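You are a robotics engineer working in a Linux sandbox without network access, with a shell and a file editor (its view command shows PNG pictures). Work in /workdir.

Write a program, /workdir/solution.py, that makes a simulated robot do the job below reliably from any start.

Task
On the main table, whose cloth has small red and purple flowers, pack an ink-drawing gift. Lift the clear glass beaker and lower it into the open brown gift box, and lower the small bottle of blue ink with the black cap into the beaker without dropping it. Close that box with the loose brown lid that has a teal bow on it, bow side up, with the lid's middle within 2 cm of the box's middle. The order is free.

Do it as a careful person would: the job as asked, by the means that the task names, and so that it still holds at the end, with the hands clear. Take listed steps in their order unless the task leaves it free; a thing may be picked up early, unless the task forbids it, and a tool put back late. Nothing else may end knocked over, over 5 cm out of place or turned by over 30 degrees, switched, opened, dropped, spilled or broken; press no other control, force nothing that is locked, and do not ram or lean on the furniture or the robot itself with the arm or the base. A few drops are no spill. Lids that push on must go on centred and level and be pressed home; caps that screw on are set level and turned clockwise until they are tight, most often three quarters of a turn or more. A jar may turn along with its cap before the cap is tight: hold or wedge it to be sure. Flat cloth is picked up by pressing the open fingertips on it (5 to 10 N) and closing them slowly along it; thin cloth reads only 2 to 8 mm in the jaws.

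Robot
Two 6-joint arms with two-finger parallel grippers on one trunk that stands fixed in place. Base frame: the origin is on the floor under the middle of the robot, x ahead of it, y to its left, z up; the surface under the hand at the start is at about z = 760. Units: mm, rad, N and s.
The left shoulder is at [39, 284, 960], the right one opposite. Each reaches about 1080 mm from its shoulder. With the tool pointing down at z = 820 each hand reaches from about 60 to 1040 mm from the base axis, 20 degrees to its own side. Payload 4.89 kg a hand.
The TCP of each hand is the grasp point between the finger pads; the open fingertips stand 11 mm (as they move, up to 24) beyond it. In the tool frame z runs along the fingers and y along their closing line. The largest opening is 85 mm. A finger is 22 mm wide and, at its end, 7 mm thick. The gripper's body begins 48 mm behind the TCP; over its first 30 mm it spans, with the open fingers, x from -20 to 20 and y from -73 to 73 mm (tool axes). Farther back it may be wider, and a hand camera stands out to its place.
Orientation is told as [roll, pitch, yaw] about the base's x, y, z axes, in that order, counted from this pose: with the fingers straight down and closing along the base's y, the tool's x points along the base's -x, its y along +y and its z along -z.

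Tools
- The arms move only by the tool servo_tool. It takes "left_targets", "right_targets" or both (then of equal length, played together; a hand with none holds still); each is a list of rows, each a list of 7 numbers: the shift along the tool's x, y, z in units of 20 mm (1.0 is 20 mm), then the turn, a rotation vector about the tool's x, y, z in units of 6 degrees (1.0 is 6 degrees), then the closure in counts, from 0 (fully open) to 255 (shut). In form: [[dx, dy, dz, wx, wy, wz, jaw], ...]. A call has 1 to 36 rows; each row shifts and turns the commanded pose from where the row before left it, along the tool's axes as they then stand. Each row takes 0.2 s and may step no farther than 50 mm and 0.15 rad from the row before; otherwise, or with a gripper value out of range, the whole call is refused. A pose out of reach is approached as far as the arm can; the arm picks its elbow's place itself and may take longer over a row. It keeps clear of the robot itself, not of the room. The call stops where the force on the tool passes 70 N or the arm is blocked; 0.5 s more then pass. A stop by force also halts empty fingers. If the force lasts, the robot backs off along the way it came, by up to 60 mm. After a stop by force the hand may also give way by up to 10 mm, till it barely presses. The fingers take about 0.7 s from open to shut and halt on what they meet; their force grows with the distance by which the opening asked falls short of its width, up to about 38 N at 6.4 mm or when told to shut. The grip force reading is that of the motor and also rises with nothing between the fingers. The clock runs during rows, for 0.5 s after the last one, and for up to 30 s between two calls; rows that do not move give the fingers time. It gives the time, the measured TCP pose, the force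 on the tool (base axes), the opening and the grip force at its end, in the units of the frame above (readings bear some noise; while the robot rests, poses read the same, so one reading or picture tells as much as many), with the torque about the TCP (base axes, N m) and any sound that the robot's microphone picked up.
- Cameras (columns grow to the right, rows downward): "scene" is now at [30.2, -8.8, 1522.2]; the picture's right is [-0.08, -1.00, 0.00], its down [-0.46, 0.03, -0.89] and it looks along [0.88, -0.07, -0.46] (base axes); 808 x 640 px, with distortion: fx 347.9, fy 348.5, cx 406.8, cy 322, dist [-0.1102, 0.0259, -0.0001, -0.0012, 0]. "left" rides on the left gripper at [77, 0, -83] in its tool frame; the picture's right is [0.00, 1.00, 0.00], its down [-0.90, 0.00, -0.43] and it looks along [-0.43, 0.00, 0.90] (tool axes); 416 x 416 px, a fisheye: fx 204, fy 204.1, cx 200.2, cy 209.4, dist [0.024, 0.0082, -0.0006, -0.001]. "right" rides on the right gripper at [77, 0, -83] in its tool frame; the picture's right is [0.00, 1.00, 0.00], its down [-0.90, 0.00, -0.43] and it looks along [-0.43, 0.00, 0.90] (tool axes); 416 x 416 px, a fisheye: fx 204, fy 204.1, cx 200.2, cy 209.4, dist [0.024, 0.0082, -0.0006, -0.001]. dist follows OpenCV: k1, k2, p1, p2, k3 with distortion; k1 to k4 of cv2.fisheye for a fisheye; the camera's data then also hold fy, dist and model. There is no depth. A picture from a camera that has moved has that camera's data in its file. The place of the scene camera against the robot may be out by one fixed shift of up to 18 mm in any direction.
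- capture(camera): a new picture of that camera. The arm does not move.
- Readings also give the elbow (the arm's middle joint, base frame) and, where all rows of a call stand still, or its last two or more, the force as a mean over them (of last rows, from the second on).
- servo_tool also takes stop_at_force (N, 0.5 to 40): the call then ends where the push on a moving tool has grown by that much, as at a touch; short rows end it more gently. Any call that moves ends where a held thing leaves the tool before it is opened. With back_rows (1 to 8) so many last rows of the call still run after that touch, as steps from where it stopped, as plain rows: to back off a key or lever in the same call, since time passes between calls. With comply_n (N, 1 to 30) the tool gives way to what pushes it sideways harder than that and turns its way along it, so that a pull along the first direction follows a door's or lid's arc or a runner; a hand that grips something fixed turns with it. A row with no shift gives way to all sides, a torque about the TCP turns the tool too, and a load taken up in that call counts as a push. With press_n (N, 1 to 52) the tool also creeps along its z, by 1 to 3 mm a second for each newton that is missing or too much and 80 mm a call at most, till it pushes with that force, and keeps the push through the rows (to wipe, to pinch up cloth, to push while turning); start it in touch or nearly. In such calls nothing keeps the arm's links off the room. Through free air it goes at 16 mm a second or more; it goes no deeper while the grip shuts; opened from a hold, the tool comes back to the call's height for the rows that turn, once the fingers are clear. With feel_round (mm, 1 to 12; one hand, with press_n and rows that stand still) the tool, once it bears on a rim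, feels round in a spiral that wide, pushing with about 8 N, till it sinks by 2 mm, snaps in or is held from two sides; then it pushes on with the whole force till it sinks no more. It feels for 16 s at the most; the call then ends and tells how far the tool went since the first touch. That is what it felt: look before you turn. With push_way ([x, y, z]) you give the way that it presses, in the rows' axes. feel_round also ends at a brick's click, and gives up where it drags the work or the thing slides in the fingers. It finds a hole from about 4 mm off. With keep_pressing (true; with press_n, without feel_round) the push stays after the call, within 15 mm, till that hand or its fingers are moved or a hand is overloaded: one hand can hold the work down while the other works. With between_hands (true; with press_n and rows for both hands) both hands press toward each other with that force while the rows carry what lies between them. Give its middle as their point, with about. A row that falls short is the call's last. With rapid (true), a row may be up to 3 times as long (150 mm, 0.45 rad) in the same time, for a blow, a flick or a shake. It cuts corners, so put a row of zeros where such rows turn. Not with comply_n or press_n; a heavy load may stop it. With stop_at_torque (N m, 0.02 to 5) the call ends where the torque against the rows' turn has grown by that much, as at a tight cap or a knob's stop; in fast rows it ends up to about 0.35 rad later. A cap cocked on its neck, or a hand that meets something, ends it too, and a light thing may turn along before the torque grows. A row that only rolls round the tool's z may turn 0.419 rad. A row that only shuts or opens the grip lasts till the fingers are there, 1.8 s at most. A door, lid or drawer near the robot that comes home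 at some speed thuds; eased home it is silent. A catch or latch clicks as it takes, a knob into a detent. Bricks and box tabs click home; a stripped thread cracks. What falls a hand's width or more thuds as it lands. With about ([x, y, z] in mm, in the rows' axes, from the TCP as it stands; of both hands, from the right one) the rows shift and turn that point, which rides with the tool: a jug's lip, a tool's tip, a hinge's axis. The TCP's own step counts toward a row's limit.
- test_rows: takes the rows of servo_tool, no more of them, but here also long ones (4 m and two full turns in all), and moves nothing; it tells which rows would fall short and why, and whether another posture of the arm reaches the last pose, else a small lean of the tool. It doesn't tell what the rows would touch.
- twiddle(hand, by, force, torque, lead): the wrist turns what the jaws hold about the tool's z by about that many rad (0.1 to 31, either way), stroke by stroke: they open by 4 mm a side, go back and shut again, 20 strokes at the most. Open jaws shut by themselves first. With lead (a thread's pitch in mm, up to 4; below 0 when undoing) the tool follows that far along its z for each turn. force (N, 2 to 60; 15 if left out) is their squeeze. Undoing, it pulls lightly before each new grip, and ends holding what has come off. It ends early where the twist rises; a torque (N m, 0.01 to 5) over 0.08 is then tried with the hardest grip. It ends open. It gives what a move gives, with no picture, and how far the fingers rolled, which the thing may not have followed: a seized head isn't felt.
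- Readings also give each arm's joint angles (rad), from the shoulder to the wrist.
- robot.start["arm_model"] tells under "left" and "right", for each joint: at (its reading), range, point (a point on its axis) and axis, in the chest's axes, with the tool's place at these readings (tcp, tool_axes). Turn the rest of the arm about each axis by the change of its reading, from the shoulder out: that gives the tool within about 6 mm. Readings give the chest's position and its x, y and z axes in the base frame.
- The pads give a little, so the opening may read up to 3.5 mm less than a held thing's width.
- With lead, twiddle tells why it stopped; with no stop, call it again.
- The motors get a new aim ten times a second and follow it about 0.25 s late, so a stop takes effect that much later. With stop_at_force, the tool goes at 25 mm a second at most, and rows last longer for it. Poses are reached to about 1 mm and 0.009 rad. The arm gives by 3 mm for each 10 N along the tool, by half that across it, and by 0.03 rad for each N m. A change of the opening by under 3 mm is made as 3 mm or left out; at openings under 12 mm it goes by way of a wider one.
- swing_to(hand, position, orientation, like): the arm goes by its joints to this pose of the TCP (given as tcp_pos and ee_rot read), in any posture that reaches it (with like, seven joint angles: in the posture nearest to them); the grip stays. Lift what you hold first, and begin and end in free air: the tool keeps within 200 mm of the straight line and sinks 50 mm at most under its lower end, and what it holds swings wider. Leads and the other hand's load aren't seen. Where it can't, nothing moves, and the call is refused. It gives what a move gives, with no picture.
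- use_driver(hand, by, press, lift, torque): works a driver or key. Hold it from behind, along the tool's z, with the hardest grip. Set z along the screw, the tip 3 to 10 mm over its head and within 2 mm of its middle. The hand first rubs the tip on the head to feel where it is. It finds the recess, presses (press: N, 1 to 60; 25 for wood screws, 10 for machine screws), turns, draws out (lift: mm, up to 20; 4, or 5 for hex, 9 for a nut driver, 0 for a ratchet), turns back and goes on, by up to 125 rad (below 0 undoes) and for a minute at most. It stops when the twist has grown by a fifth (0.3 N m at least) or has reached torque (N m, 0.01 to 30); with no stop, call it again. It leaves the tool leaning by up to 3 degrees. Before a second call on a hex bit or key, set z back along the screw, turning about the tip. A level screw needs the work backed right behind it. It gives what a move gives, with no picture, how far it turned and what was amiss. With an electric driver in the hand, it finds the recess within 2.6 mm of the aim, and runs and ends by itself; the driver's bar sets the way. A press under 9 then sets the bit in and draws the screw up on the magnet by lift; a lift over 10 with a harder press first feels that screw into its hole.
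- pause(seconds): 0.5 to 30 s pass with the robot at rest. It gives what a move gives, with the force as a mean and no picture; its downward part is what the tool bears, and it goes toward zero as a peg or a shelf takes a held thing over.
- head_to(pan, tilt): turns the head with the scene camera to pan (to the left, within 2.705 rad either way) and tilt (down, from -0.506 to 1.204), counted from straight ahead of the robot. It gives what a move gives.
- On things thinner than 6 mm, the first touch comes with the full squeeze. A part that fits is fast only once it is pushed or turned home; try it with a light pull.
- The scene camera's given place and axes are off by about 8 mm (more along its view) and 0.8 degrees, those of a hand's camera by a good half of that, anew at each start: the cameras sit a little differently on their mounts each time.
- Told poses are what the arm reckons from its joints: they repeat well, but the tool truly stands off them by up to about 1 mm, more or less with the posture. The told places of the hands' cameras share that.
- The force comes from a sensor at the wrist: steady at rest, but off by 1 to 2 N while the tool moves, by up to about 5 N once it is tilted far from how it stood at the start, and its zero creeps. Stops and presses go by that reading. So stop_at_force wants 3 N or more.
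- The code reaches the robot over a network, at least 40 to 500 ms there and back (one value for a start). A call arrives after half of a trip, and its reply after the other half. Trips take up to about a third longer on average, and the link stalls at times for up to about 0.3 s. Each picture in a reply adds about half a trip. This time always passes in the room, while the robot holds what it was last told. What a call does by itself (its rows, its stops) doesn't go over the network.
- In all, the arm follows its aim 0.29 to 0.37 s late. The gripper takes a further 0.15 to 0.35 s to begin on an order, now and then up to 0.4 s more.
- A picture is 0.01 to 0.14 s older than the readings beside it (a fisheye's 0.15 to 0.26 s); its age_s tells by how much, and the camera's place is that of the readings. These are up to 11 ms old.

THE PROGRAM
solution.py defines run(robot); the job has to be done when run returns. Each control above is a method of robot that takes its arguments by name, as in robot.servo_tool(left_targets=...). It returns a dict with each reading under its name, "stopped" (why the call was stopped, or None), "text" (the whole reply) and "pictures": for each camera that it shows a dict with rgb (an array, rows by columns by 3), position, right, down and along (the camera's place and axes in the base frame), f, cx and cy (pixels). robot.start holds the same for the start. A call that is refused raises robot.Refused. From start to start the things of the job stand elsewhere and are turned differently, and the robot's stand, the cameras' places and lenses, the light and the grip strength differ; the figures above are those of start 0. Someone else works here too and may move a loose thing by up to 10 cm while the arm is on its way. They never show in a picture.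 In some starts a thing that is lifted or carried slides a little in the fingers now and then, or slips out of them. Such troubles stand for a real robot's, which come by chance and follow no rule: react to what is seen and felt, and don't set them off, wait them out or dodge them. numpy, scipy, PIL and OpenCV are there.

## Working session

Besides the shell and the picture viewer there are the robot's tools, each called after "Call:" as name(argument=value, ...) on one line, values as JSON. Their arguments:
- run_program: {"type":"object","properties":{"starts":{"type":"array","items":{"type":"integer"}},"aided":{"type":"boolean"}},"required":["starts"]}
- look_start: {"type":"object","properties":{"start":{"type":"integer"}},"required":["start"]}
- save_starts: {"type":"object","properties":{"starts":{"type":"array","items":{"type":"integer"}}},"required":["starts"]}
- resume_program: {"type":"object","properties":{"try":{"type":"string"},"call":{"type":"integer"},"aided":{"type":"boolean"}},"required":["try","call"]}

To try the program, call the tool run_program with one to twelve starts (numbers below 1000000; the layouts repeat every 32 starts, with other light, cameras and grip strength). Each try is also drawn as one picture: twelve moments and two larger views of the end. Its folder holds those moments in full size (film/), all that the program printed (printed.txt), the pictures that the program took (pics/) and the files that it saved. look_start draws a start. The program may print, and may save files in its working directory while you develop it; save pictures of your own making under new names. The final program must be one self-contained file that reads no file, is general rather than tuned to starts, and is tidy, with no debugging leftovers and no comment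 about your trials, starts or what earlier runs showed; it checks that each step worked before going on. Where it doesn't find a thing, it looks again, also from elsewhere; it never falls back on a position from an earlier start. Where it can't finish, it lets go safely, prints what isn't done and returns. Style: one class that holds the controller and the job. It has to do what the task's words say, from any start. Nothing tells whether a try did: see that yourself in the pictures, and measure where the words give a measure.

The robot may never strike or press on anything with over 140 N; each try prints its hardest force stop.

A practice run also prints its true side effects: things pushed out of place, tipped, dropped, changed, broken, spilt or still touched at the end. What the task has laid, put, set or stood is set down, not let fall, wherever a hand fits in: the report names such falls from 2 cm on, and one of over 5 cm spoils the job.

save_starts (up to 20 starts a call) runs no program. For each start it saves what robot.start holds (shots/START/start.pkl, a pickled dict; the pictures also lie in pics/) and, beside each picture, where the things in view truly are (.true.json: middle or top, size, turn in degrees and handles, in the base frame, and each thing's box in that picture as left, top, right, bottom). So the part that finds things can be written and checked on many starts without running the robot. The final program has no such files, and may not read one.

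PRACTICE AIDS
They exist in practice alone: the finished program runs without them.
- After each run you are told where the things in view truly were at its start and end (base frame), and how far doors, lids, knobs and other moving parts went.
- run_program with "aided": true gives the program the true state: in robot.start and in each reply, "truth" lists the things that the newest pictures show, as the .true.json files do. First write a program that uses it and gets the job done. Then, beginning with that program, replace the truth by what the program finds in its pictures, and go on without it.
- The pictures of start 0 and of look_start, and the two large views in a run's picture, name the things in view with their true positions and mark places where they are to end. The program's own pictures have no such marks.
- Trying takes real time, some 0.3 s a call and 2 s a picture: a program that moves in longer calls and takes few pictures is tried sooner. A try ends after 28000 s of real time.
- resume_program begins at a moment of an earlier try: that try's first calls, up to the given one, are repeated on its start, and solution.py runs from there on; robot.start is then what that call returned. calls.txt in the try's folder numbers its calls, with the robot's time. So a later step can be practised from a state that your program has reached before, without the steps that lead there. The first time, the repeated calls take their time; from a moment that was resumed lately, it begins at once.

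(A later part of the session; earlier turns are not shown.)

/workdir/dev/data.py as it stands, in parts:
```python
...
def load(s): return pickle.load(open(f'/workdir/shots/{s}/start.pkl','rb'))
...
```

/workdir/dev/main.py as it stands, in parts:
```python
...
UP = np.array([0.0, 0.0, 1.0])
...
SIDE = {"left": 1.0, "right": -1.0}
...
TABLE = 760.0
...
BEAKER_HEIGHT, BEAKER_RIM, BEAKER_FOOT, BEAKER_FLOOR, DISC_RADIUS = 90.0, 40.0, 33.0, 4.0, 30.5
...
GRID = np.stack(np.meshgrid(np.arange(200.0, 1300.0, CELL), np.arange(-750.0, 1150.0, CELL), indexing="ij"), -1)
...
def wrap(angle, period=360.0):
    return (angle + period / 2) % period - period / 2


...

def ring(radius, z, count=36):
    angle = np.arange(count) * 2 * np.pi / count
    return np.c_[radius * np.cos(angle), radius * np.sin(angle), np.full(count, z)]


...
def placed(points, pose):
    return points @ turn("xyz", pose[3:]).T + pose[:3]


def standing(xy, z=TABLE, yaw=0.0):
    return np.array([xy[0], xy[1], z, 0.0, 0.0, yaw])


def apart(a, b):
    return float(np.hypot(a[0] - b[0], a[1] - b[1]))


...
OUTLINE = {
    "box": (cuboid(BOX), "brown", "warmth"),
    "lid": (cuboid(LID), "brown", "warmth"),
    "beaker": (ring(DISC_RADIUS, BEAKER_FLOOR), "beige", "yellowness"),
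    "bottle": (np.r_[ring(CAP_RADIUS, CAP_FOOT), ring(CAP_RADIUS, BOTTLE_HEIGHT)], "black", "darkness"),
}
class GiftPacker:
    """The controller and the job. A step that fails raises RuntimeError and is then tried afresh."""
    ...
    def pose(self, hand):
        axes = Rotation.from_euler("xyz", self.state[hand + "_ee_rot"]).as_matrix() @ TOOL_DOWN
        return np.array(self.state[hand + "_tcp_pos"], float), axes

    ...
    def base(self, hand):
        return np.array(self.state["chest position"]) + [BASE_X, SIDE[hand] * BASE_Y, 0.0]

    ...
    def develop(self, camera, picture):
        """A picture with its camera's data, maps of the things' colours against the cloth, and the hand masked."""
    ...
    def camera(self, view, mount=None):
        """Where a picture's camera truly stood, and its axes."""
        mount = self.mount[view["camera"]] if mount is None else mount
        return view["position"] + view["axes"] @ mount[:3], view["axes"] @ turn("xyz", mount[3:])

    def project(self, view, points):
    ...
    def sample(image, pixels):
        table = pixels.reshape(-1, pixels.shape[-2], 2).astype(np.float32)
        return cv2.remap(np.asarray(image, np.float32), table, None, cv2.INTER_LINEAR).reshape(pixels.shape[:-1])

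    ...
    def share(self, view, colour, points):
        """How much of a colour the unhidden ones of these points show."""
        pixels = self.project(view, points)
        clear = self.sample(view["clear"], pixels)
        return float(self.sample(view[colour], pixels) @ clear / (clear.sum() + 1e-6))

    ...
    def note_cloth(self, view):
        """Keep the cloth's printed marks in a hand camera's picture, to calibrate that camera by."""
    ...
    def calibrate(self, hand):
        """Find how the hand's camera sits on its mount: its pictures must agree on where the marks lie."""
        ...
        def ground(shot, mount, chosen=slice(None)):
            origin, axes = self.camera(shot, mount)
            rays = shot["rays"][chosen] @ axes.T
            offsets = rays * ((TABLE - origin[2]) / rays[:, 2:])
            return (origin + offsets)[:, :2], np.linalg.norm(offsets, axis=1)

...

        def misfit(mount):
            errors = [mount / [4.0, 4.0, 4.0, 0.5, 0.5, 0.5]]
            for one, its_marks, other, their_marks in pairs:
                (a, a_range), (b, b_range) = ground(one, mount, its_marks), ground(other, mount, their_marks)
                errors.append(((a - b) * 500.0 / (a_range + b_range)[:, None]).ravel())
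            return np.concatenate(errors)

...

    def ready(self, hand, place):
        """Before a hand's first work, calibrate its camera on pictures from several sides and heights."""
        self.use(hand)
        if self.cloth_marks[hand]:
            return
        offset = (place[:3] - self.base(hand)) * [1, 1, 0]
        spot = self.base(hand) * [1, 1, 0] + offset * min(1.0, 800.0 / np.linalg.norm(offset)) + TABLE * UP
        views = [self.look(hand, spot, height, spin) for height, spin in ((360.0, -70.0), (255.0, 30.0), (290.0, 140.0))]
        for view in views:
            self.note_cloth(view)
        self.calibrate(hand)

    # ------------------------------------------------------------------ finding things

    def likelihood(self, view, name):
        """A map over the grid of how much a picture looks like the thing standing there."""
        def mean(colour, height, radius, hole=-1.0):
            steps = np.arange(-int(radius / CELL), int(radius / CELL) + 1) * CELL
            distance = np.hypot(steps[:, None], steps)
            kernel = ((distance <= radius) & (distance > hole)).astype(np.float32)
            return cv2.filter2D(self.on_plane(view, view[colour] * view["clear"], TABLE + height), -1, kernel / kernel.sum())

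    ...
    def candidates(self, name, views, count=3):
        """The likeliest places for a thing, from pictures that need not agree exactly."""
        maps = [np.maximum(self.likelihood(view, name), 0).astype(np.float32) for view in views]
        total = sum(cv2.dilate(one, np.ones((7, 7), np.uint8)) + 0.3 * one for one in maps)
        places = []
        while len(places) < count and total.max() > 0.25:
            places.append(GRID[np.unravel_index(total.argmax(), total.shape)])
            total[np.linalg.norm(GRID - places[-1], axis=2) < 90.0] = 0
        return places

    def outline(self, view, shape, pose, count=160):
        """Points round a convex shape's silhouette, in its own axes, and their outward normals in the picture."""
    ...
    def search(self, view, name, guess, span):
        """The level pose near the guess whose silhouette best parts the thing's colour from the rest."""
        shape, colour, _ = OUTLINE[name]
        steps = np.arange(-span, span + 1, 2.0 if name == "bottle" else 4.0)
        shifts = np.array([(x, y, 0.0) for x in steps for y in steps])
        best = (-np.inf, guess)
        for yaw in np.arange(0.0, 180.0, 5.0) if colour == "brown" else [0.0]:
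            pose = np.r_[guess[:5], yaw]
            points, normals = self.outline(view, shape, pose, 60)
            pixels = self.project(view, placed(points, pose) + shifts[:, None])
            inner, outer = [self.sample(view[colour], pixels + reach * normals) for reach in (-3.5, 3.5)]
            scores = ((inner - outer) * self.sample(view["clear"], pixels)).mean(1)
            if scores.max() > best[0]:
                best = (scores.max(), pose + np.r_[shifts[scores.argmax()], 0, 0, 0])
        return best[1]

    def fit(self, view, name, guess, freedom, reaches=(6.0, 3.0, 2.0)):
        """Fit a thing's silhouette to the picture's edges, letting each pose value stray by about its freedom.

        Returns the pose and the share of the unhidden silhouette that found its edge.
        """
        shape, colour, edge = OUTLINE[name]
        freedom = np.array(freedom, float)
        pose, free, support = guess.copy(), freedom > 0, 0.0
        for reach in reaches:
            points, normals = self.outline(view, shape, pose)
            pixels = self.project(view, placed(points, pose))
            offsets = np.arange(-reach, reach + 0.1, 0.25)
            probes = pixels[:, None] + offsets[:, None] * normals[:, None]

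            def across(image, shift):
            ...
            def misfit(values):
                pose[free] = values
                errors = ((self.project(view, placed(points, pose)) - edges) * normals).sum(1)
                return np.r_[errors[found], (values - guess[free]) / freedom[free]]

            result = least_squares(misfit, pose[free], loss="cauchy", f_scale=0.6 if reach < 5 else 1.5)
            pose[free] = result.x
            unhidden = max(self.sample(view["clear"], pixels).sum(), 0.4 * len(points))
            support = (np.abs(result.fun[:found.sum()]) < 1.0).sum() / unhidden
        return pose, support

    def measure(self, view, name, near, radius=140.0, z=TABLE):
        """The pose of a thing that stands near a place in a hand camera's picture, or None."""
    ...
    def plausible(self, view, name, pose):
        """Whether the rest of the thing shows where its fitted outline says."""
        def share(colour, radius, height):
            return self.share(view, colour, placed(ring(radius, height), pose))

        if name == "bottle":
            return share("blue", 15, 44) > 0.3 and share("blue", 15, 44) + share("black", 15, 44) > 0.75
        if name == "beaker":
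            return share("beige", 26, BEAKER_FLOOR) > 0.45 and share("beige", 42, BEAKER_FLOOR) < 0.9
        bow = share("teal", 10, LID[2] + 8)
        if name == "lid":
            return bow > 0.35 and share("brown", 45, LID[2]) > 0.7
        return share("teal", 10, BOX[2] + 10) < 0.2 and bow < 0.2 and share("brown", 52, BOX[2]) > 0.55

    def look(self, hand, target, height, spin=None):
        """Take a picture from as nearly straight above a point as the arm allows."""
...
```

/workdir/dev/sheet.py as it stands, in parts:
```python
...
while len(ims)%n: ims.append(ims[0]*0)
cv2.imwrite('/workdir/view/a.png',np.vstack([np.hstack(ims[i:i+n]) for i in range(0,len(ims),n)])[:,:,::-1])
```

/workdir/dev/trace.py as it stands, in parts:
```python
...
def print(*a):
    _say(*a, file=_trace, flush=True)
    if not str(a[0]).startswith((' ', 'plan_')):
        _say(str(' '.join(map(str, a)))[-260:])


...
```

```bash
cd /workdir && cat dev/trace.py; cat build.sh; ls runs/007_start0 runs/007_start11; cat runs/007_start0/trace.txt | head -60
```

```text
import pickle, time, traceback
np.set_printoptions(suppress=True, precision=1, linewidth=200)
NAMES = {'box': 'open gift box', 'lid': 'gift box lid', 'beaker': 'glue size beaker', 'bottle': 'cobalt ink bottle'}
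_say, _trace = print, open('trace.txt', 'w')


def print(*a):
    _say(*a, file=_trace, flush=True)
    if not str(a[0]).startswith((' ', 'plan_')):
        _say(str(' '.join(map(str, a)))[-260:])


class Spy:
    def __init__(s, robot):
        s.r, s.start, s.Refused, s.truth, s.g = robot, robot.start, robot.Refused, {}, None
        s.note(robot.start)

    def note(s, o):
        for t in o.get('truth') or []:
            for k, v in NAMES.items():
                if t['name'] == v and 'centre' in t:
                    s.truth[k] = t

    def __getattr__(s, n):
        def f(**k):
            o = getattr(s.r, n)(**k)
            s.note(o)
            if n == 'servo_tool':
                h = 'left' if 'left_targets' in k else 'right'
                print(f"    t={o['t']} {h[0]} n={len(k[h + '_targets'])} {o[h + '_tcp_pos']} gap {o[h + '_finger_gap']} F {o[h + '_force']}",
                      (o['stopped'] or '')[:130], *[l for l in o['text'].split('\n') if 'sound' in l.lower() or 'heard' in l.lower()])
            return o
        return f


class Traced(GiftPacker):
    log = []

    def tr(s, name):
        t = s.robot.truth.get(name)
        return f"true {t['centre']} yaw {t['yaw']} tilt {t['tilt']} z {t['foot_top_z']}" if t else ''

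    def shoot(s, camera):
        v = super().shoot(camera)
        keys = ('rgb', 'position', 'right', 'down', 'along', 'f', 'fy', 'cx', 'cy', 'dist', 'model')
        s.log.append(dict(camera=camera, pic={k: v[k] for k in keys}, state={k: x for k, x in s.state.items() if k not in ('pictures', 'text', 'truth', 'arm_model')},
                          mount={k: m.copy() for k, m in s.mount.items()}, truth=dict(s.robot.truth), calls=[], load=dict(s.load) if s.load else None))
        print(f'  pic {len(s.log) - 1}')
        return v

    def measure(s, view, name, near, *a, **k):
        p = super().measure(view, name, near, *a, **k)
        s.log[-1]['calls'].append((name, near.copy(), a, k, p))
        print('  measure', name, p if p is None else p[[0, 1, 5]], 'support %.2f' % s.sup, s.tr(name))
        return p

    def fit(s, *a, **k):
        r = super().fit(*a, **k)
        s.sup = r[1]
        return r

    def calibrate(s, hand):
        super().calibrate(hand)
        print('  mount', hand, np.array2string(s.mount[hand], precision=2))

    def check_load(s):
        name = s.load['name']
        before = s.load_pose()
        v = super().check_load()
        print('  load', name, before, '->', s.load_pose(), 'support %.2f' % s.sup, s.tr(name))
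        return v


def _wrap(name):
    def f(s, *a, **k):
        t = time.process_time()
        r = getattr(GiftPacker, name)(s, *a, **k)
        print(name, a, [np.round(x, 1) if x is not None else x for x in r], '%.1fs' % (time.process_time() - t))
        return r
    setattr(Traced, name, f)


for _n in dir(GiftPacker):
    if _n.startswith('plan_'):
        _wrap(_n)


def run(robot):
    g = Traced(Spy(robot))
    g.sup = 0
    try:
        g.run()
    except Exception:
        print(traceback.format_exc()[-900:])
    finally:
        pickle.dump(g.log, open('log.pkl', 'wb'))
        print('  END t=%s' % g.state['t'])
#!/bin/sh
cd /workdir; cat dev/main.py dev/trace.py > solution.py; python3 -m py_compile solution.py; date
runs/007_start0:
calls.txt
film
film.png
log.pkl
pics
printed.txt
solution.py
trace.txt

runs/007_start11:
calls.txt
film
film.png
log.pkl
pics
printed.txt
solution.py
trace.txt
    t=4.8 l n=16 [390.0, 570.5, 1119.9] gap 85.1 F [0.2, 0.8, 0.2] 
    t=7.9 r n=12 [809.9, -221.1, 1036.6] gap 85.1 F [-0.3, 0.0, -0.3] 
  pic 0
    t=12.3 r n=17 [827.6, -103.4, 932.2] gap 85.1 F [-0.2, 0.0, 0.1] 
  pic 1
    t=17.1 r n=19 [702.4, -118.9, 966.1] gap 85.1 F [0.5, 0.7, 0.2] 
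  pic 2
  mount right [ 0.08  0.4  -1.59 -0.44  0.02 -0.04]
    t=19.4 r n=3 [704.1, -115.2, 932.1] gap 85.1 F [-0.2, -0.2, 0.1] 
  pic 3
  measure beaker None support 0.21 true [769.0, -158.0, 805.0] yaw -131.0 tilt 0 z [760.0, 850.0]
    t=23.4 r n=15 [979.4, -431.3, 917.8] gap 85.1 F [0.4, -0.3, 0.1] 
  pic 4
  measure beaker None support 0.17 true [769.0, -158.0, 805.0] yaw -131.0 tilt 0 z [760.0, 850.0]
    t=28.7 r n=21 [469.1, -220.9, 932.9] gap 85.1 F [0.5, 0.2, 0.1] 
  pic 5
  measure beaker None support 0.17 true [769.0, -158.0, 805.0] yaw -131.0 tilt 0 z [760.0, 850.0]
    t=32.7 r n=15 [391.6, -570.3, 1120.7] gap 85.1 F [-0.1, 0.1, -0.1] 
  pic 6
  pic 7
    t=41.2 r n=21 [702.2, -136.0, 933.1] gap 85.1 F [-0.1, -0.5, -0.1] 
  pic 8
  measure beaker None support 0.20 true [769.0, -158.0, 805.0] yaw -131.0 tilt 0 z [760.0, 850.0]
    t=45.3 r n=15 [990.2, -430.1, 916.4] gap 85.1 F [0.3, -0.5, 0.5] 
  pic 9
  measure beaker None support 0.14 true [769.0, -158.0, 805.0] yaw -131.0 tilt 0 z [760.0, 850.0]
    t=50.9 r n=23 [389.4, -569.4, 1118.9] gap 85.1 F [-0.4, 0.0, -0.5] 
    t=54.9 l n=16 [815.4, 786.9, 1035.3] gap 85.1 F [-0.5, 0.9, 0.8] 
  pic 10
    t=59.2 l n=17 [777.2, 897.6, 932.1] gap 85.1 F [0.1, 0.3, 0.6] 
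  pic 11
    t=64.0 l n=19 [672.1, 825.8, 967.2] gap 85.1 F [0.7, 1.4, -0.2] 
  pic 12
  mount left [-1.54  0.1  -6.5  -0.08  0.2   0.06]
Traceback (most recent call last):
  File "solution.py", line 1057, in run
    g.run()
    ~~~~~^^
  File "solution.py", line 957, in run
    self.bottle_into_beaker()
    ~~~~~~~~~~~~~~~~~~~~~~~^^
  File "solution.py", line 832, in bottle_into_beaker
    self.find("beaker")
    ~~~~~~~~~^^^^^^^^^^
  File "solution.py", line 630, in find
    if self.inspect(hand if near_enough else self.nearest_hand(place), name, place) is not None:
       ~~~~~~~~~~~~^^^^^^^^^^^^^^^^^^^^^^^^^^^^^^^^^^^^^^^^^^^^^^^^^^^^^^^^^^^^^^^^
  File "solution.py", line 597, in inspect
    view = self.look(hand, np.r_[near[:2], BOX_TOP if name == "box" else TABLE], 200.0 if name == "box" else 255.0)
  File "solution.py", line 588, in look
    raise RuntimeError("no view of %s" % target[:2].round())
RuntimeError: no view of [1295. 1145.]

  END t=64.0
```

```bash
cd /workdir && cat > dev/off.py <<'EOF'
"""Offline harness on logs of the new format."""
import sys, pickle, importlib.util, numpy as np, cv2
np.set_printoptions(suppress=True, precision=1, linewidth=200)
spec = importlib.util.spec_from_file_location('main', '/workdir/dev/main.py'); M = importlib.util.module_from_spec(spec); spec.loader.exec_module(M)
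import glob
def log(run):
    p = glob.glob(f'/workdir/runs/{run}*/log.pkl')
    return pickle.load(open(sorted(p)[0], 'rb'))
class R:
    def __init__(s, st): s.start = dict(st, pictures={})
def packer(e):
    g = M.GiftPacker(R(e['state']))
    g.mount = {k: m.copy() for k, m in e['mount'].items()}
    g.load = e.get('load')
    return g, g.develop(e['camera'], e['pic'])
def tpose(e, name):
    t = e['truth'][name]
    return np.array([t['centre'][0], t['centre'][1], t['foot_top_z'][0], 0, 0, t['yaw']], float)
def draw(g, v, name, pose, img, col, S=2):
    pts, n = g.outline(v, M.OUTLINE[name][0], pose)
    for p in g.project(v, M.placed(pts, pose))[::2]:
        cv2.circle(img, tuple(int(x) for x in np.round((p + 0.5) * S - 0.5)), 1, col, -1)
def up(a, S=2):
    a = np.asarray(a)
    if a.dtype != np.uint8: a = np.clip(a * 255, 0, 255).astype(np.uint8)
    if a.ndim == 2: a = np.dstack([a] * 3)
    return cv2.resize(a, None, fx=S, fy=S, interpolation=cv2.INTER_CUBIC)
def sheet(imgs, cols, path='/workdir/view/a.png'):
    h = max(i.shape[0] for i in imgs); w = max(i.shape[1] for i in imgs)
    rows = (len(imgs) + cols - 1) // cols
    out = np.zeros((rows * h, cols * w, 3), np.uint8)
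    for k, i in enumerate(imgs):
        out[k // cols * h:k // cols * h + i.shape[0], k % cols * w:k % cols * w + i.shape[1]] = i
    cv2.imwrite(path, out[..., ::-1])
def label(img, text):
    cv2.putText(img, str(text), (4, 16), 0, 0.55, (255, 255, 0), 2); return img
EOF
cat > dev/t9.py <<'EOF'
from off import *
ims=[]
for run in ('007_start0','007_start11'):
    L=log(run); e=L[3]; g,v=packer(e); p=tpose(e,'beaker')
    c=g.project(v,p[None,:3])[0].astype(int); S=4
    sl=(slice(max(c[1]-55,0)*S,(c[1]+55)*S),slice((c[0]-55)*S,(c[0]+55)*S))
    a=up(v['rgb'],S); b=a.copy(); draw(g,v,'beaker',p,b,(0,255,0),S)
    ims+= [a[sl],b[sl],up(v['beige'],S)[sl],up(v['yellowness']*2+0.3,S)[sl]]
    print(g.search(v,'beaker',M.standing(p),20.), g.fit(v,'beaker',p,[20,20,0,0,0,0]),p)
sheet(ims,4)
EOF
cd dev && python3 t9.py
```

```text
[ 785. -138.  760.    0.    0.    0.] (array([ 767.6, -157.9,  760. ,    0. ,    0. , -131. ]), np.float64(1.0)) [ 769. -158.  760.    0.    0. -131.]
[547.  12. 760.   0.   0.   0.] (array([561.2, -11.4, 760. ,   0. ,   0. , -94. ]), np.float64(0.96875)) [563.  -8. 760.   0.   0. -94.]
```

View /workdir/view/a.png

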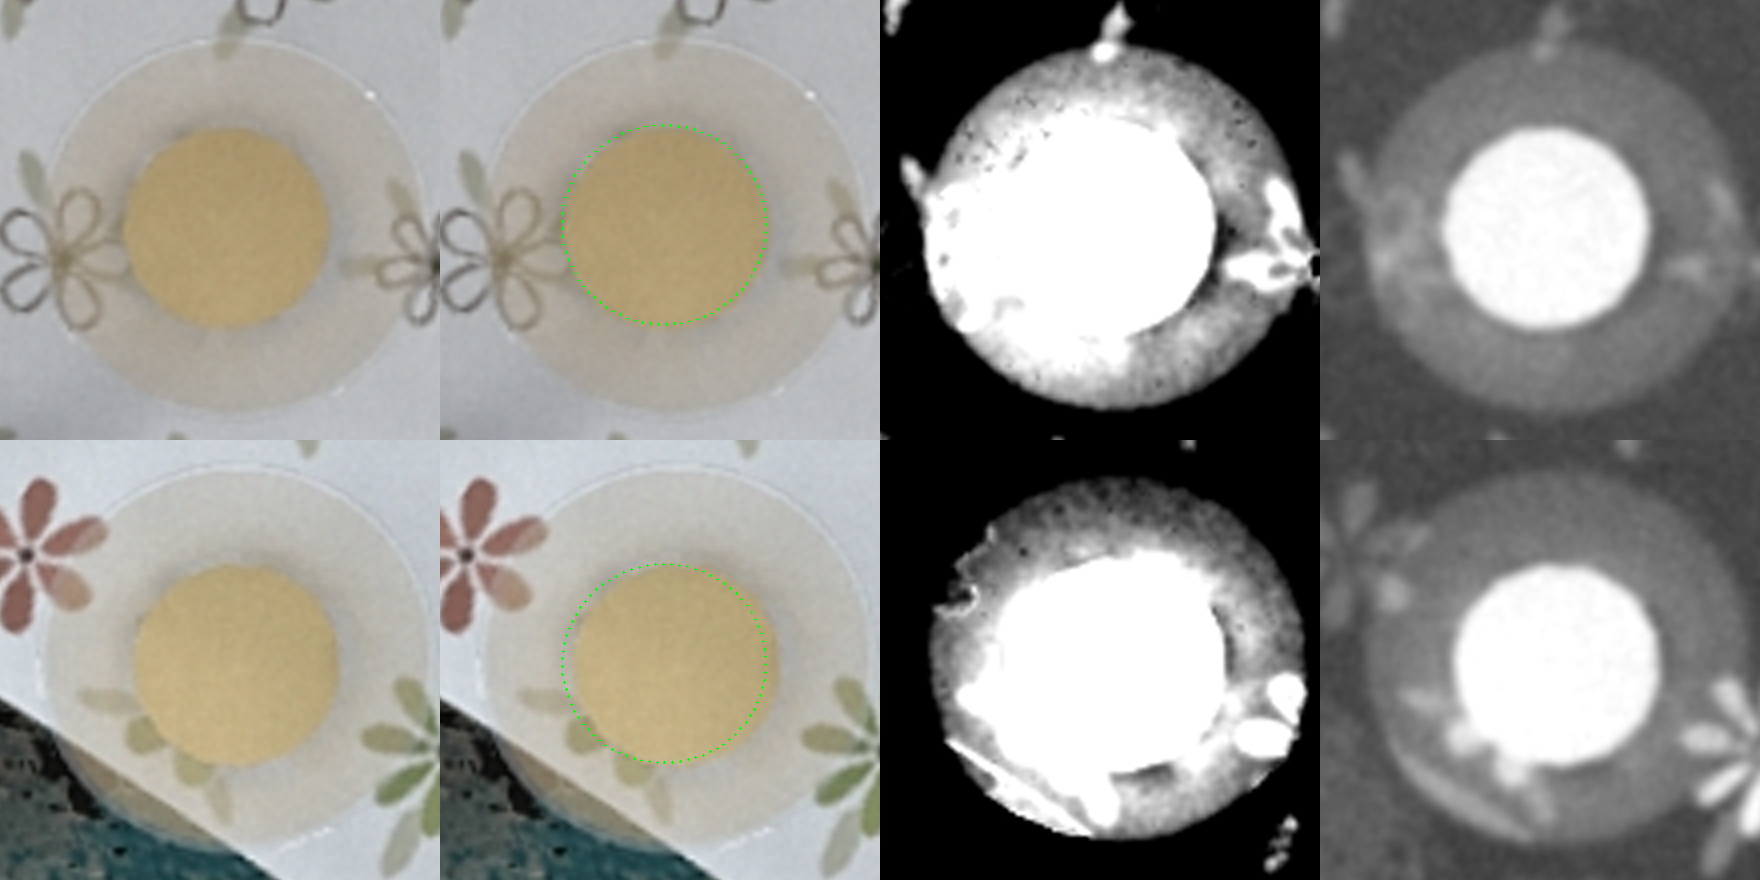

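```bash
cd /workdir && python3 - <<'EOF'
import re
s=open('dev/main.py').read()
s=s.replace('''        shape, colour, _ = OUTLINE[name]
        steps = np.arange(-span''','''        shape, colour, edge = OUTLINE[name]
        steps = np.arange(-span''')
s=s.replace('''            inner, outer = [self.sample(view[colour], pixels + reach * normals) for reach in (-3.5, 3.5)]
            scores = ((inner - outer) * self.sample(view["clear"], pixels)).mean(1)
''','''            inner, outer = [self.sample(view[edge if name == "beaker" else colour], pixels + reach * normals)
                            for reach in (-3.5, 3.5)]
            scores = ((inner - outer) * self.sample(view["clear"], pixels)).mean(1)
''')
s=s.replace('''            return share("beige", 26, BEAKER_FLOOR) > 0.45 and share("beige", 42, BEAKER_FLOOR) < 0.9
''','''            return share("beige", 26, BEAKER_FLOOR) > 0.45
''')
open('dev/main.py','w').write(s)
EOF
cat > dev/t10.py <<'EOF'
from off import *
for run in ('007_start0','007_start11'):
    L=log(run); print(run, L[3]['mount'])
    for i,e in enumerate(L):
        if e['camera']=='scene': continue
        g,v=packer(e); g.mount={k:m.copy() for k,m in L[-1]['mount'].items()}
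        for name in M.OUTLINE:
            if name not in e['truth']: continue
            p=tpose(e,name); o=g.camera(v)[0]
            if M.apart(p,o)>300: continue
            r=g.measure(v,name,p+[15,-10,0,0,0,0])
            g0,_=packer(e); g0.mount[e['camera']]=np.zeros(6); r0=g0.measure(v,name,p+[15,-10,0,0,0,0])
            f=lambda r:None if r is None else np.r_[(r-p)[:2],M.wrap(r[5]-p[5],180)*(name in('box','lid'))]
            print(i,e['camera'],name,'cam off',(o-p[:3]).round(),'err',f(r),'raw',f(r0))
EOF
cd dev && python3 t10.py
```

```text
007_start0 {'scene': array([0., 0., 0., 0., 0., 0.]), 'left': array([0., 0., 0., 0., 0., 0.]), 'right': array([ 0.1,  0.4, -1.6, -0.4,  0. , -0. ])}
0 right beaker cam off [ -0.   2. 360.] err [-0.9  0.3 -0. ] raw [-2.2  2.3 -0. ]
0 right bottle cam off [  43. -121.  360.] err [-0.3 -1.1 -0. ] raw [-1.2  0.3 -0. ]
1 right beaker cam off [  1.   3. 257.] err [-1.   0.1 -0. ] raw [-2.2 -1.  -0. ]
1 right bottle cam off [  44. -120.  257.] err [-0.7 -1.4 -0. ] raw [-1.  -3.3 -0. ]
2 right beaker cam off [  0.   1. 291.] err [-1.1  0.  -0. ] raw [ 0.6 -0.8 -0. ]
2 right bottle cam off [  43. -122.  291.] err [-0.6 -1.5 -0. ] raw [ 1.1 -3.3 -0. ]
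3 right beaker cam off [  1.   3. 256.] err [-1.4  0.1 -0. ] raw [ 0.1 -0.7 -0. ]
3 right bottle cam off [  44. -120.  256.] err [-1.1 -1.5 -0. ] raw [ 0.5 -3.4 -0. ]
5 right beaker cam off [-225.  -79.  257.] err None raw None
5 right bottle cam off [-182. -202.  257.] err None raw None
8 right beaker cam off [  6.  -2. 257.] err [-1.3 -0.2 -0. ] raw [ 0.4 -0.7 -0. ]
8 right bottle cam off [  49. -125.  257.] err [-0.7 -1.9 -0. ] raw [ 1.  -3.6 -0. ]
007_start11 {'scene': array([0., 0., 0., 0., 0., 0.]), 'left': array([0., 0., 0., 0., 0., 0.]), 'right': array([ 4.4, -1.3, -4.1, -1. , -4.1,  8.9])}
0 right beaker cam off [ -8.   8. 363.] err [-1.7 -2.6 -0. ] raw [-4.3 -4.2 -0. ]
1 right beaker cam off [-13.   3. 258.] err [-1.8 -2.7 -0. ] raw [ 2.8 -2.7 -0. ]
2 right beaker cam off [ -7.  -4. 292.] err [-1.9 -2.6 -0. ] raw [-1.   2.6 -0. ]
3 right beaker cam off [ -6.  -2. 258.] err [-1.8 -3.4 -0. ] raw [-1.2  2.2 -0. ]
4 left lid cam off [ 10. 300. 361.] err [-0.4 -2.6  0.8] raw [-5.2  1.7  0.6]
7 left box cam off [-15. 226. 254.] err [ 0.5 -2.4  0.5] raw [ 3.6 -2.   0.1]
8 right beaker cam off [  12. -193.  259.] err [31.5 -0.1 -0. ] raw [ 0.6  1.6 -0. ]
11 left beaker cam off [-23.  20. 257.] err [ 0.   0.2 -0. ] raw [ 2.9 -2.9 -0. ]
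12 left box cam off [-20. 224. 253.] err [ 0.5 -2.3  0.4] raw [ 3.7 -2.  -0. ]
16 left lid cam off [-254.   -9.  429.] err [1.6 3.  0.1] raw [ 4.9 -2.  -0.1]
16 left beaker cam off [ 34.  61. 429.] err [ 0.1 -0.1 -0. ] raw [ 3.  -3.6 -0. ]
17 left box cam off [-222.  126.  430.] err [ 1.6 -0.6 -0.2] raw [ 5.5 -4.  -0.4]
17 left lid cam off [ -5. 190. 430.] err [ 1.  -0.3  0.5] raw [ 4.4 -2.5  0.1]
19 right lid cam off [-252. -117.  433.] err [ 16.  -45.8 -10. ] raw [ 2.2  2.4 -0.2]
19 right beaker cam off [ 36. -47. 433.] err [ 6.5  4.8 -0. ] raw [ 1.1  2.5 -0. ]
19 right bottle cam off [-291.   54.  433.] err None raw None
20 right bottle cam off [ -39. -147.  430.] err [ 22.6 -10.3   0. ] raw [1.7 0.5 0. ]
22 left beaker cam off [-12.  12. 255.] err [ 0.2  0.2 -0. ] raw [ 1.9 -3.7 -0. ]
23 right beaker cam off [  17. -178.  257.] err [29.3  0.9 -0. ] raw [ 0.3  2.  -0. ]
24 left box cam off [-16. 269. 256.] err [ 0.9 -2.9  0.6] raw [ 3.8 -2.3  0.2]
```

```bash
cd /workdir && python3 - <<'EOF'
s=open('dev/main.py').read()
old=s[s.index("        def misfit(mount):\n            errors = [mount /"):s.index("    def ready(self")]
new='''        def misfit(mount, scale):
            errors = [mount / [4.0, 4.0, 4.0, 0.5, 0.5, 0.5]]
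            for one, its_marks, other, their_marks in pairs:
                (a, a_range), (b, b_range) = ground(one, mount, its_marks), ground(other, mount, their_marks)
                errors.append(softened((a - b) * 500.0 / (a_range + b_range)[:, None], scale).ravel() * 0.5)
            return np.concatenate(errors)

        for scale in (4.0, 0.8):
            self.mount[hand] = least_squares(misfit, self.mount[hand], args=(scale,)).x

'''
s=s.replace(old,new)
s=s.replace('''def ring(radius''','''def softened(errors, scale):
    """Errors whose squares grow only slowly beyond the scale, so that outliers count for little."""
    return np.sign(errors) * scale * np.sqrt(np.log1p((errors / scale) ** 2))


def ring(radius''',1)
s=s.replace('''                return np.r_[errors[found], (values - guess[free]) / freedom[free]]

            result = least_squares(misfit, pose[free], loss="cauchy", f_scale=0.6 if reach < 5 else 1.5)
''','''                return np.r_[softened(errors[found], 0.6 if reach < 5 else 1.5), (values - guess[free]) / freedom[free]]

            result = least_squares(misfit, pose[free])
''')
s=s.replace("support = (np.abs(result.fun[:found.sum()]) < 1.0).sum() / unhidden","support = (np.abs(result.fun[:found.sum()]) < 0.7).sum() / unhidden")
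open('dev/main.py','w').write(s)
EOF
cat > dev/t11.py <<'EOF'
from off import *
import time
for run in ('007_start0','007_start11'):
    L=log(run); print(run)
    for hand in M.SIDE:
        idx=[i for i,e in enumerate(L) if e['camera']==hand]
        G,_=packer(L[0]); G.mount[hand]=np.zeros(6)
        for n,i in enumerate(idx):
            G.state=L[i]['state']; v=G.develop(hand,L[i]['pic']); t=time.time(); G.note_cloth(v)
            if n>=2:
                G.calibrate(hand); print(hand,n+1,np.array2string(G.mount[hand],precision=2),'%.2fs'%(time.time()-t))
        for i in idx:
            e=L[i]; g,v=packer(e); g.mount=G.mount
            for name in M.OUTLINE:
                if name not in e['truth']: continue
                p=tpose(e,name); o=g.camera(v)[0]
                if M.apart(p,o)>310: continue
                r=g.measure(v,name,p+[15,-10,0,0,0,0])
                f=lambda r:None if r is None else np.r_[(r-p)[:2],M.wrap(r[5]-p[5],180)*(name in('box','lid'))]
                print('   ',i,e['camera'],name,'cam off',(o-p[:3]).round(),'err',f(r))
EOF
cd dev && python3 t11.py
```

```text
007_start0
left 3 [-1.5  -0.57 -4.4  -0.03  0.19  0.07] 0.16s
right 3 [ 0.09  0.45 -1.47 -0.42 -0.   -0.01] 0.36s
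right 4 [-0.03  0.06 -1.45 -0.47 -0.02  0.06] 0.51s
right 5 [-0.03  0.06 -1.45 -0.47 -0.02  0.06] 0.66s
right 6 [ 0.05  1.26 -3.25 -0.4  -0.1   0.19] 0.91s
right 7 [-0.14  1.24 -3.26 -0.41 -0.08  0.22] 1.27s
right 8 [-0.14  1.24 -3.26 -0.41 -0.08  0.22] 1.55s
    0 right beaker cam off [ -0.   2. 362.] err [-1.   0.4 -0. ]
    0 right bottle cam off [  43. -121.  362.] err [-0.2 -0.  -0. ]
    1 right beaker cam off [  1.   3. 258.] err [-1.1 -0.1 -0. ]
    1 right bottle cam off [  44. -120.  258.] err [-0.5 -0.2 -0. ]
    2 right beaker cam off [  0.   1. 292.] err [-1.  0. -0.]
    2 right bottle cam off [  43. -122.  292.] err [-0.3 -0.3 -0. ]
    3 right beaker cam off [  1.   3. 258.] err [-1.2  0.1 -0. ]
    3 right bottle cam off [  44. -120.  258.] err [-0.7 -0.1 -0. ]
    5 right beaker cam off [-225.  -79.  259.] err None
    5 right bottle cam off [-182. -202.  259.] err None
    8 right beaker cam off [  6.  -2. 259.] err [-1.2 -0.1 -0. ]
    8 right bottle cam off [  49. -125.  259.] err [-0.5 -0.4 -0. ]
007_start11
left 3 [ 1.13  2.94  0.86 -0.24  0.06 -0.04] 0.18s
left 4 [ 1.42  3.62  0.3  -0.17  0.03 -0.08] 0.24s
left 5 [ 1.42  3.62  0.3  -0.17  0.03 -0.08] 0.27s
left 6 [ 1.55  3.67  0.36 -0.16 -0.   -0.07] 0.40s
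left 7 [ 1.47  3.58  0.34 -0.17  0.01 -0.06] 0.45s
left 8 [ 1.34  3.3   0.35 -0.23  0.04 -0.07] 0.58s
left 9 [ 1.37  3.26  0.37 -0.24  0.03 -0.08] 0.64s
left 10 [ 1.41  3.22  0.33 -0.24  0.03 -0.08] 0.74s
left 11 [ 1.48  3.36  0.27 -0.23  0.01 -0.08] 0.95s
    4 left lid cam off [ 10. 300. 362.] err [-1.6 -3.   0.5]
    5 left lid cam off [  9. 308. 256.] err None
    6 left lid cam off [  5. 304. 292.] err None
    7 left box cam off [-15. 226. 254.] err [-0.5 -2.4  0.2]
    11 left beaker cam off [-23.  20. 257.] err [-0.1  0.1 -0. ]
    12 left box cam off [-21. 223. 253.] err [-0.4 -2.4  0.1]
    16 left lid cam off [-254.   -9.  430.] err [ 2.   2.  -0.1]
    16 left beaker cam off [ 34.  61. 430.] err [-0.2  0.1 -0. ]
    17 left box cam off [-222.  126.  431.] err [ 1.4 -1.5 -0.4]
    17 left lid cam off [ -5. 190. 431.] err [ 0.3 -0.4  0.2]
    22 left lid cam off [-300.  -58.  256.] err [ 1.   1.3 -0.1]
    22 left beaker cam off [-12.  12. 256.] err [ 0.1  0.1 -0. ]
    24 left box cam off [-16. 269. 256.] err [-0.2 -2.8  0.3]
right 3 [ 3.74 -2.72 -3.56 -0.72  0.04  0.09] 0.19s
right 4 [ 3.29 -2.89 -3.28 -0.73  0.12  0.06] 0.26s
right 5 [ 3.41 -2.85 -3.2  -0.71  0.2  -0.17] 0.38s
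right 6 [ 3.41 -2.85 -3.2  -0.71  0.2  -0.17] 0.50s
right 7 [ 3.46 -2.43 -2.95 -0.62  0.19 -0.17] 0.67s
right 8 [ 3.41 -2.43 -3.14 -0.63  0.2  -0.16] 0.88s
right 9 [ 3.29 -2.43 -3.   -0.62  0.22 -0.16] 1.08s
right 10 [ 3.28 -2.42 -3.05 -0.62  0.22 -0.15] 1.38s
    0 right lid cam off [-297.  -63.  362.] err [-0.4 -0.5  0.3]
    0 right beaker cam off [ -9.   7. 362.] err [-1.3 -1.3 -0. ]
    1 right lid cam off [-301.  -68.  257.] err [-1.5 -0.4  0.3]
    1 right beaker cam off [-13.   2. 257.] err [-0.8 -1.5 -0. ]
    2 right lid cam off [-294.  -73.  291.] err None
    2 right beaker cam off [ -6.  -3. 291.] err [-1.2 -1.4 -0. ]
    3 right lid cam off [-293.  -71.  256.] err None
    3 right beaker cam off [ -5.  -1. 256.] err [-1.1 -1.8 -0. ]
    8 right beaker cam off [  13. -192.  258.] err [-1.3 -0.6 -0. ]
    13 right bottle cam off [ 132. -276.  258.] err None
    19 right lid cam off [-251. -116.  432.] err [-1.  -0.8 -0.1]
    19 right beaker cam off [ 37. -46. 432.] err [-1.4 -1.3 -0. ]
    19 right bottle cam off [-290.   55.  432.] err None
    20 right bottle cam off [ -38. -147.  429.] err [-1.4 -1.6  0. ]
    23 right beaker cam off [  18. -177.  256.] err [-1.3 -0.4 -0. ]
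```

```bash
cd /workdir && python3 - <<'EOF'
s=open('dev/main.py').read()
old=s[s.index("        offset = (place[:3] - self.base(hand)) * [1, 1, 0]\n        spot ="):s.index("    # ------------------------------------------------------------------ finding things")]
new='''        offset = (place[:3] - self.base(hand)) * [1, 1, 0]
        distance = np.linalg.norm(offset)
        outward = offset / distance
        spot = self.base(hand) * [1, 1, 0] + np.clip(distance, 620.0, 780.0) * outward + TABLE * UP
        aside = np.cross(UP, outward)
        views = [self.look(hand, spot + shift * aside, height, spin)
                 for shift, height, spin in ((-70.0, 370.0, -70.0), (70.0, 265.0, 30.0), (0.0, 300.0, 140.0))]
        for view in views:
            self.note_cloth(view)
        self.calibrate(hand)

'''
s=s.replace(old,new)
s=s.replace('''        total = sum(cv2.dilate(one, np.ones((7, 7), np.uint8)) + 0.3 * one for one in maps)
''','''        total = sum(cv2.dilate(one, np.ones((7, 7), np.uint8)) + 0.3 * one for one in maps)
        total *= np.min([np.linalg.norm(GRID - self.base(hand)[:2], axis=2) for hand in SIDE], 0) < 1150.0
''')
open('dev/main.py','w').write(s)
EOF
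./build.sh
```

```text
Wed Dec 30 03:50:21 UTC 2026
```

Call:
run_program(starts=[0,11], aided=true)

```text
start 0: the program ran to its end; ended at 141 s after 72 calls; force stops 0; side effects: pack box lid on the floor; pack box lid was dropped, not set down; picture: runs/008_start0/film.png
truly, at the start (base frame, mm): glue size beaker middle [769.0, -158.0, 805.0], turned -131.0 degrees; cobalt ink bottle middle [726.0, -35.0, 799.0], turned -109.0 degrees; size beaker top [769.0, -158.0, 764.0], turned -131.0 degrees; gift box lid middle [767.0, 185.0, 776.0], turned -135.0 degrees; open gift box middle [976.0, 198.0, 814.0], turned -135.0 degrees; block eraser middle [544.0, -233.0, 771.0], turned -65.0 degrees
truly, at the end (base frame, mm): glue size beaker middle [992.0, 204.0, 809.0], turned -120.0 degrees; cobalt ink bottle middle [994.0, 202.0, 807.0], turned -110.0 degrees; gift box lid middle [473.0, 490.0, 21.0], turned -178.0 degrees; open gift box middle [976.0, 198.0, 814.0], turned -135.0 degrees

start 11: the program ran to its end; ended at 40 s after 19 calls; force stops 0; side effects: ink bottle is still touched; picture: runs/008_start11/film.png
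truly, at the start (base frame, mm): glue size beaker middle [563.0, -8.0, 805.0], turned -94.0 degrees; cobalt ink bottle middle [890.0, -109.0, 799.0], turned 102.0 degrees; size beaker top [563.0, -8.0, 764.0], turned -94.0 degrees; gift box lid middle [851.0, 62.0, 776.0], turned -135.0 degrees; open gift box middle [1068.0, 126.0, 814.0], turned 48.0 degrees; block eraser middle [580.0, -198.0, 771.0], turned -65.0 degrees
truly, at the end (base frame, mm): glue size beaker middle [563.0, -8.0, 805.0], turned -94.0 degrees; cobalt ink bottle middle [563.0, -9.0, 900.0], turned 101.0 degrees; size beaker top [563.0, -8.0, 764.0], turned -94.0 degrees; gift box lid middle [851.0, 62.0, 776.0], turned -135.0 degrees; open gift box middle [1068.0, 126.0, 814.0], turned 48.0 degrees; block eraser middle [580.0, -198.0, 771.0], turned -65.0 degrees; sold stamp middle [969.0, 21.0, 796.0], turned -135.0 degrees
check_load(), "beaker"):
       ~~~~~~~~~~~~~~~~~~^^^^^^^^^^^^^^^^^^^^^^^^^^^^^
  File "solution.py", line 824, in follow_target
    raise RuntimeError("the %s is not to be seen below the hand" % name)
RuntimeError: the beaker is not to be seen below the hand
```

```bash
cd /workdir && cut -c1-210 runs/008_start0/trace.txt | tail -n +8
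```

```text
  mount right [-0.67  1.72 -2.59 -0.32 -0.11  0.4 ]
    t=19.7 r n=3 [703.6, -115.5, 932.1] gap 85.1 F [-0.2, -0.1, 0.0] 
  pic 3
  measure beaker [ 768.2 -157.6    0. ] support 1.00 true [769.0, -158.0, 805.0] yaw -131.0 tilt 0 z [760.0, 850.0]
  measure bottle None support 0.00 true [726.0, -35.0, 799.0] yaw -109.0 tilt 0 z [760.0, 838.0]
    t=22.2 r n=7 [650.0, -3.1, 932.1] gap 85.1 F [-0.1, -0.2, -0.2] 
  pic 4
  measure bottle [725.2 -34.9   0. ] support 1.00 true [726.0, -35.0, 799.0] yaw -109.0 tilt 0 z [760.0, 838.0]
plan_bottle ('right',) [np.float64(0.3), array([161.1,   0. ,   0. ]), np.float64(151.3)] 0.1s
    t=24.8 r n=8 [725.1, -34.7, 877.3] gap 49.9 F [-0.2, -0.1, 0.3] 
  pic 5
  measure bottle [725.8 -34.7   0. ] support 1.00 true [726.0, -35.0, 799.0] yaw -109.0 tilt 0 z [760.0, 838.0]
    t=26.2 r n=2 [725.2, -34.6, 867.4] gap 50.4 F [0.3, -0.1, 0.5] 
    t=28.0 r n=5 [726.3, -34.6, 847.4] gap 50.4 F [-0.4, 0.1, 0.5] 
    t=29.5 r n=1 [726.2, -34.6, 847.3] gap 22.0 F [-0.5, -0.2, 0.7] 
    t=31.3 r n=5 [726.1, -34.3, 872.0] gap 22.0 F [-0.3, 0.2, -1.9] 
    t=34.9 r n=14 [767.9, -158.3, 949.6] gap 22.0 F [0.2, -0.3, -0.6] 
  pic 6
  load bottle [ 768.4 -157.9  862.3    0.4   -0.5   -9.4] -> [ 768.  -158.5  861.4    0.2   -1.    -9.4] support 0.97 true [768.0, -158.0, 901.0] yaw -118.0 tilt 1 z [862.0, 941.0]
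  measure beaker [ 768.  -157.2    0. ] support 0.70 true [769.0, -158.0, 805.0] yaw -131.0 tilt 0 z [760.0, 850.0]
    t=41.1 r n=28 [768.2, -158.6, 851.2] gap 22.0 F [0.0, 0.3, 1.0] stopped in row 27 (right hand): the force on the tool changed by as much as was asked; the commanded pose now lies on the row's li
    t=42.7 r n=1 [768.2, -158.7, 851.2] gap 28.8 F [-0.3, 0.0, 0.5] 
    t=44.7 r n=6 [768.3, -158.6, 896.1] gap 28.8 F [-0.1, 0.1, -0.5] 
    t=47.1 r n=8 [699.3, -121.7, 931.7] gap 85.1 F [0.4, -0.3, 0.1] 
  pic 7
  measure beaker [ 767.8 -157.7    0. ] support 1.00 true [769.0, -158.0, 805.0] yaw -131.0 tilt 0 z [760.0, 850.0]
  measure bottle [ 767.5 -158.7    0. ] support 1.00 true [768.0, -158.0, 803.0] yaw -118.0 tilt 0 z [764.0, 842.0]
    t=52.8 r n=22 [392.0, -570.8, 1121.4] gap 85.1 F [0.5, 0.4, -0.3] 
    t=58.4 l n=24 [813.4, 88.5, 1047.5] gap 85.1 F [0.0, 0.3, 0.6] 
  pic 8
    t=63.1 l n=19 [901.6, 339.3, 940.8] gap 85.1 F [-0.1, 0.6, 0.3] 
  pic 9
    t=67.7 l n=18 [762.7, 286.8, 977.1] gap 85.1 F [0.5, 0.9, 0.0] 
  pic 10
  mount left [-1.5   0.45 -6.53  0.    0.21  0.1 ]
    t=70.6 l n=8 [932.6, 239.3, 969.9] gap 85.1 F [0.8, 0.5, 0.2] 
  pic 11
  measure box [977.4 198.7  45.2] support 0.97 true [976.0, 198.0, 814.0] yaw -135.0 tilt 0 z [760.0, 868.0]
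    t=74.3 l n=13 [750.7, -81.6, 932.7] gap 85.1 F [0.3, 0.2, 0.4] 
  pic 12
  measure beaker [ 770.5 -157.1    0. ] support 1.00 true [769.0, -158.0, 805.0] yaw -131.0 tilt 0 z [760.0, 850.0]
  measure bottle [ 770.1 -157.8    0. ] support 1.00 true [768.0, -158.0, 803.0] yaw -118.0 tilt 0 z [764.0, 842.0]
plan_beaker ('left',) [np.float64(20.4), array([99.9, 20. , -1. ]), np.float64(115.4)] 1.3s
    t=78.1 l n=7 [734.3, -161.2, 892.9] gap 18.5 F [0.6, -0.1, 1.1] 
  pic 13
  measure beaker [ 770.  -157.3    0. ] support 0.83 true [769.0, -158.0, 805.0] yaw -131.0 tilt 0 z [760.0, 850.0]
    t=79.5 l n=2 [733.5, -161.8, 882.6] gap 18.5 F [0.4, -0.3, 1.3] 
    t=81.7 l n=7 [733.6, -161.9, 855.4] gap 18.5 F [0.9, 0.1, 0.7] 
    t=83.3 l n=1 [733.6, -161.9, 855.6] gap 5.9 F [0.4, -0.1, 1.6] 
    t=85.1 l n=5 [733.3, -162.2, 880.2] gap 5.9 F [0.6, -0.6, -1.6] 
  pic 14
  load beaker [ 769.5 -158.2  784.5   -0.2    0.2   -0.4] -> [ 769.9 -160.2  785.7   -0.2    0.2   -0.4] support 0.58 true [769.0, -160.0, 830.0] yaw -135.0 tilt 1 z [784.0, 875.0]
    t=91.5 l n=27 [952.4, 193.6, 974.5] gap 5.9 F [0.5, -0.4, -0.8] 
  pic 15
  load beaker [987.  205.8 880.   -0.    0.2  15.4] -> [987.1 204.9 880.8  -0.    0.2  15.4] support 0.52 true [986.0, 205.0, 924.0] yaw -119.0 tilt 1 z [878.0, 970.0]
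  measure box [977.5 198.4  45.2] support 0.66 true [976.0, 198.0, 814.0] yaw -135.0 tilt 0 z [760.0, 868.0]
    t=93.0 l n=2 [958.2, 194.4, 971.4] gap 5.9 F [1.1, 0.3, -1.0] 
    t=99.2 l n=33 [958.6, 193.6, 860.2] gap 5.9 F [0.6, 0.0, 1.2] stopped in row 28 (left hand): the force on the tool changed by as much as was asked; the commanded pose now lies on the row's lin
    t=100.6 l n=1 [958.7, 193.6, 860.2] gap 14.7 F [0.8, 0.3, 0.6] 
    t=103.0 l n=8 [958.6, 193.4, 921.8] gap 14.7 F [1.0, 0.2, 0.1] 
    t=105.7 l n=9 [936.0, 239.7, 970.7] gap 85.1 F [0.7, 0.1, 0.3] 
  pic 16
  measure box [977.3 198.3  45. ] support 0.94 true [976.0, 198.0, 814.0] yaw -135.0 tilt 0 z [760.0, 868.0]
  measure bottle [995.5 201.9   0. ] support 0.79 true [994.0, 202.0, 807.0] yaw -110.0 tilt 0 z [768.0, 846.0]
    t=108.8 l n=9 [718.0, 246.2, 931.6] gap 85.1 F [0.6, 0.0, 0.6] 
  pic 17
  measure lid [768.9 185.4  45.2] support 1.00 true [767.0, 185.0, 776.0] yaw -135.0 tilt 0 z [760.0, 793.0]
plan_lid ('left',) [np.float64(8.0), array([125.5,  20. ,   0. ]), np.float64(125.4)] 0.1s
    t=111.8 l n=9 [766.1, 189.1, 837.7] gap 66.4 F [0.5, 0.2, 0.5] 
  pic 18
  measure lid [768.6 185.2  45.1] support 1.01 true [767.0, 185.0, 776.0] yaw -135.0 tilt 0 z [760.0, 793.0]
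    t=113.2 l n=2 [765.4, 190.1, 827.7] gap 66.4 F [0.1, 0.0, 0.8] 
    t=114.9 l n=5 [766.0, 189.0, 805.5] gap 66.4 F [0.6, 0.5, 0.4] 
    t=117.2 l n=1 [766.0, 189.1, 805.6] gap 35.6 F [0.5, 0.7, 0.4] 
    t=118.9 l n=5 [765.6, 189.2, 831.0] gap 35.6 F [0.4, 0.2, -0.1] 
  pic 19
  load lid [768.6 185.7 785.4   0.   -0.7  44.6] -> [769.3 186.3 784.2   0.2  -0.5  44.7] support 1.00 true [768.0, 185.0, 802.0] yaw -135.0 tilt 1 z [785.0, 819.0]
    t=123.3 l n=17 [885.4, 325.7, 972.9] gap 35.6 F [0.7, -0.2, 0.7] 
  pic 20
  load lid [889.2 322.4 926.2  -0.2  -0.2  45.2] -> [888.6 321.6 925.8  -0.6  -2.3  45.4] support 0.99 true [888.0, 321.0, 944.0] yaw -135.0 tilt 1 z [927.0, 961.0]
  measure box [871.3 283.6  45.5] support 0.62 true [976.0, 198.0, 814.0] yaw -135.0 tilt 0 z [760.0, 868.0]
    t=126.0 l n=8 [780.0, 408.1, 974.3] gap 35.6 F [1.3, -0.1, 0.7] 
  pic 21
  load lid [781.5 402.9 927.3   0.    0.2  45.6] -> [781.3 402.6 927.8  -0.5   0.   45.6] support 0.87 true [782.0, 403.0, 945.0] yaw -135.0 tilt 2 z [926.0, 965.0]
  measure box [759.6 360.   45.7] support 0.61 true [976.0, 198.0, 814.0] yaw -135.0 tilt 0 z [760.0, 868.0]
    t=128.8 l n=8 [668.8, 484.7, 973.9] gap 35.6 F [1.4, 0.6, 0.7] 
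  pic 22
  load lid [669.6 479.5 927.3   0.2   0.1  45.6] -> [670.6 480.7 927.8   0.9   3.   45.6] support 0.97 true [670.0, 480.0, 945.0] yaw -135.0 tilt 2 z [925.0, 965.0]
  measure box [648.1 437.6  46. ] support 0.59 true [976.0, 198.0, 814.0] yaw -135.0 tilt 0 z [760.0, 868.0]
    t=131.8 l n=9 [555.1, 561.1, 971.8] gap 35.6 F [0.8, 0.1, 0.0] 
  pic 23
  load lid [559.3 558.2 925.8  -0.3   0.   45.9] -> [559.5 558.5 925.4  -0.6   1.4  45.9] support 0.92 true [558.0, 557.0, 943.0] yaw -134.0 tilt 1 z [925.0, 961.0]
  measure box [542.5 519.5  45.8] support 0.64 true [976.0, 198.0, 814.0] yaw -135.0 tilt 0 z [760.0, 868.0]
    t=134.4 l n=7 [537.2, 520.6, 920.0] gap 35.6 F [0.3, 0.4, 0.1] 
    t=137.1 l n=10 [538.5, 521.6, 893.3] gap 35.6 F [0.9, 0.3, 0.6] 
  pic 24
  load lid [543.3 520.1 846.9   0.1   0.   45.9] -> [543.3 520.  846.9   0.5   0.3  45.8] support 0.87 true [541.0, 518.0, 864.0] yaw -134.0 tilt 2 z [845.0, 884.0]
    t=138.7 l n=1 [538.5, 521.6, 893.2] gap 56.1 F [0.7, 0.3, 0.8]  heard: thud
    t=140.9 l n=7 [538.0, 521.6, 943.3] gap 56.1 F [1.1, 0.2, -0.1] 
  END t=140.9
```

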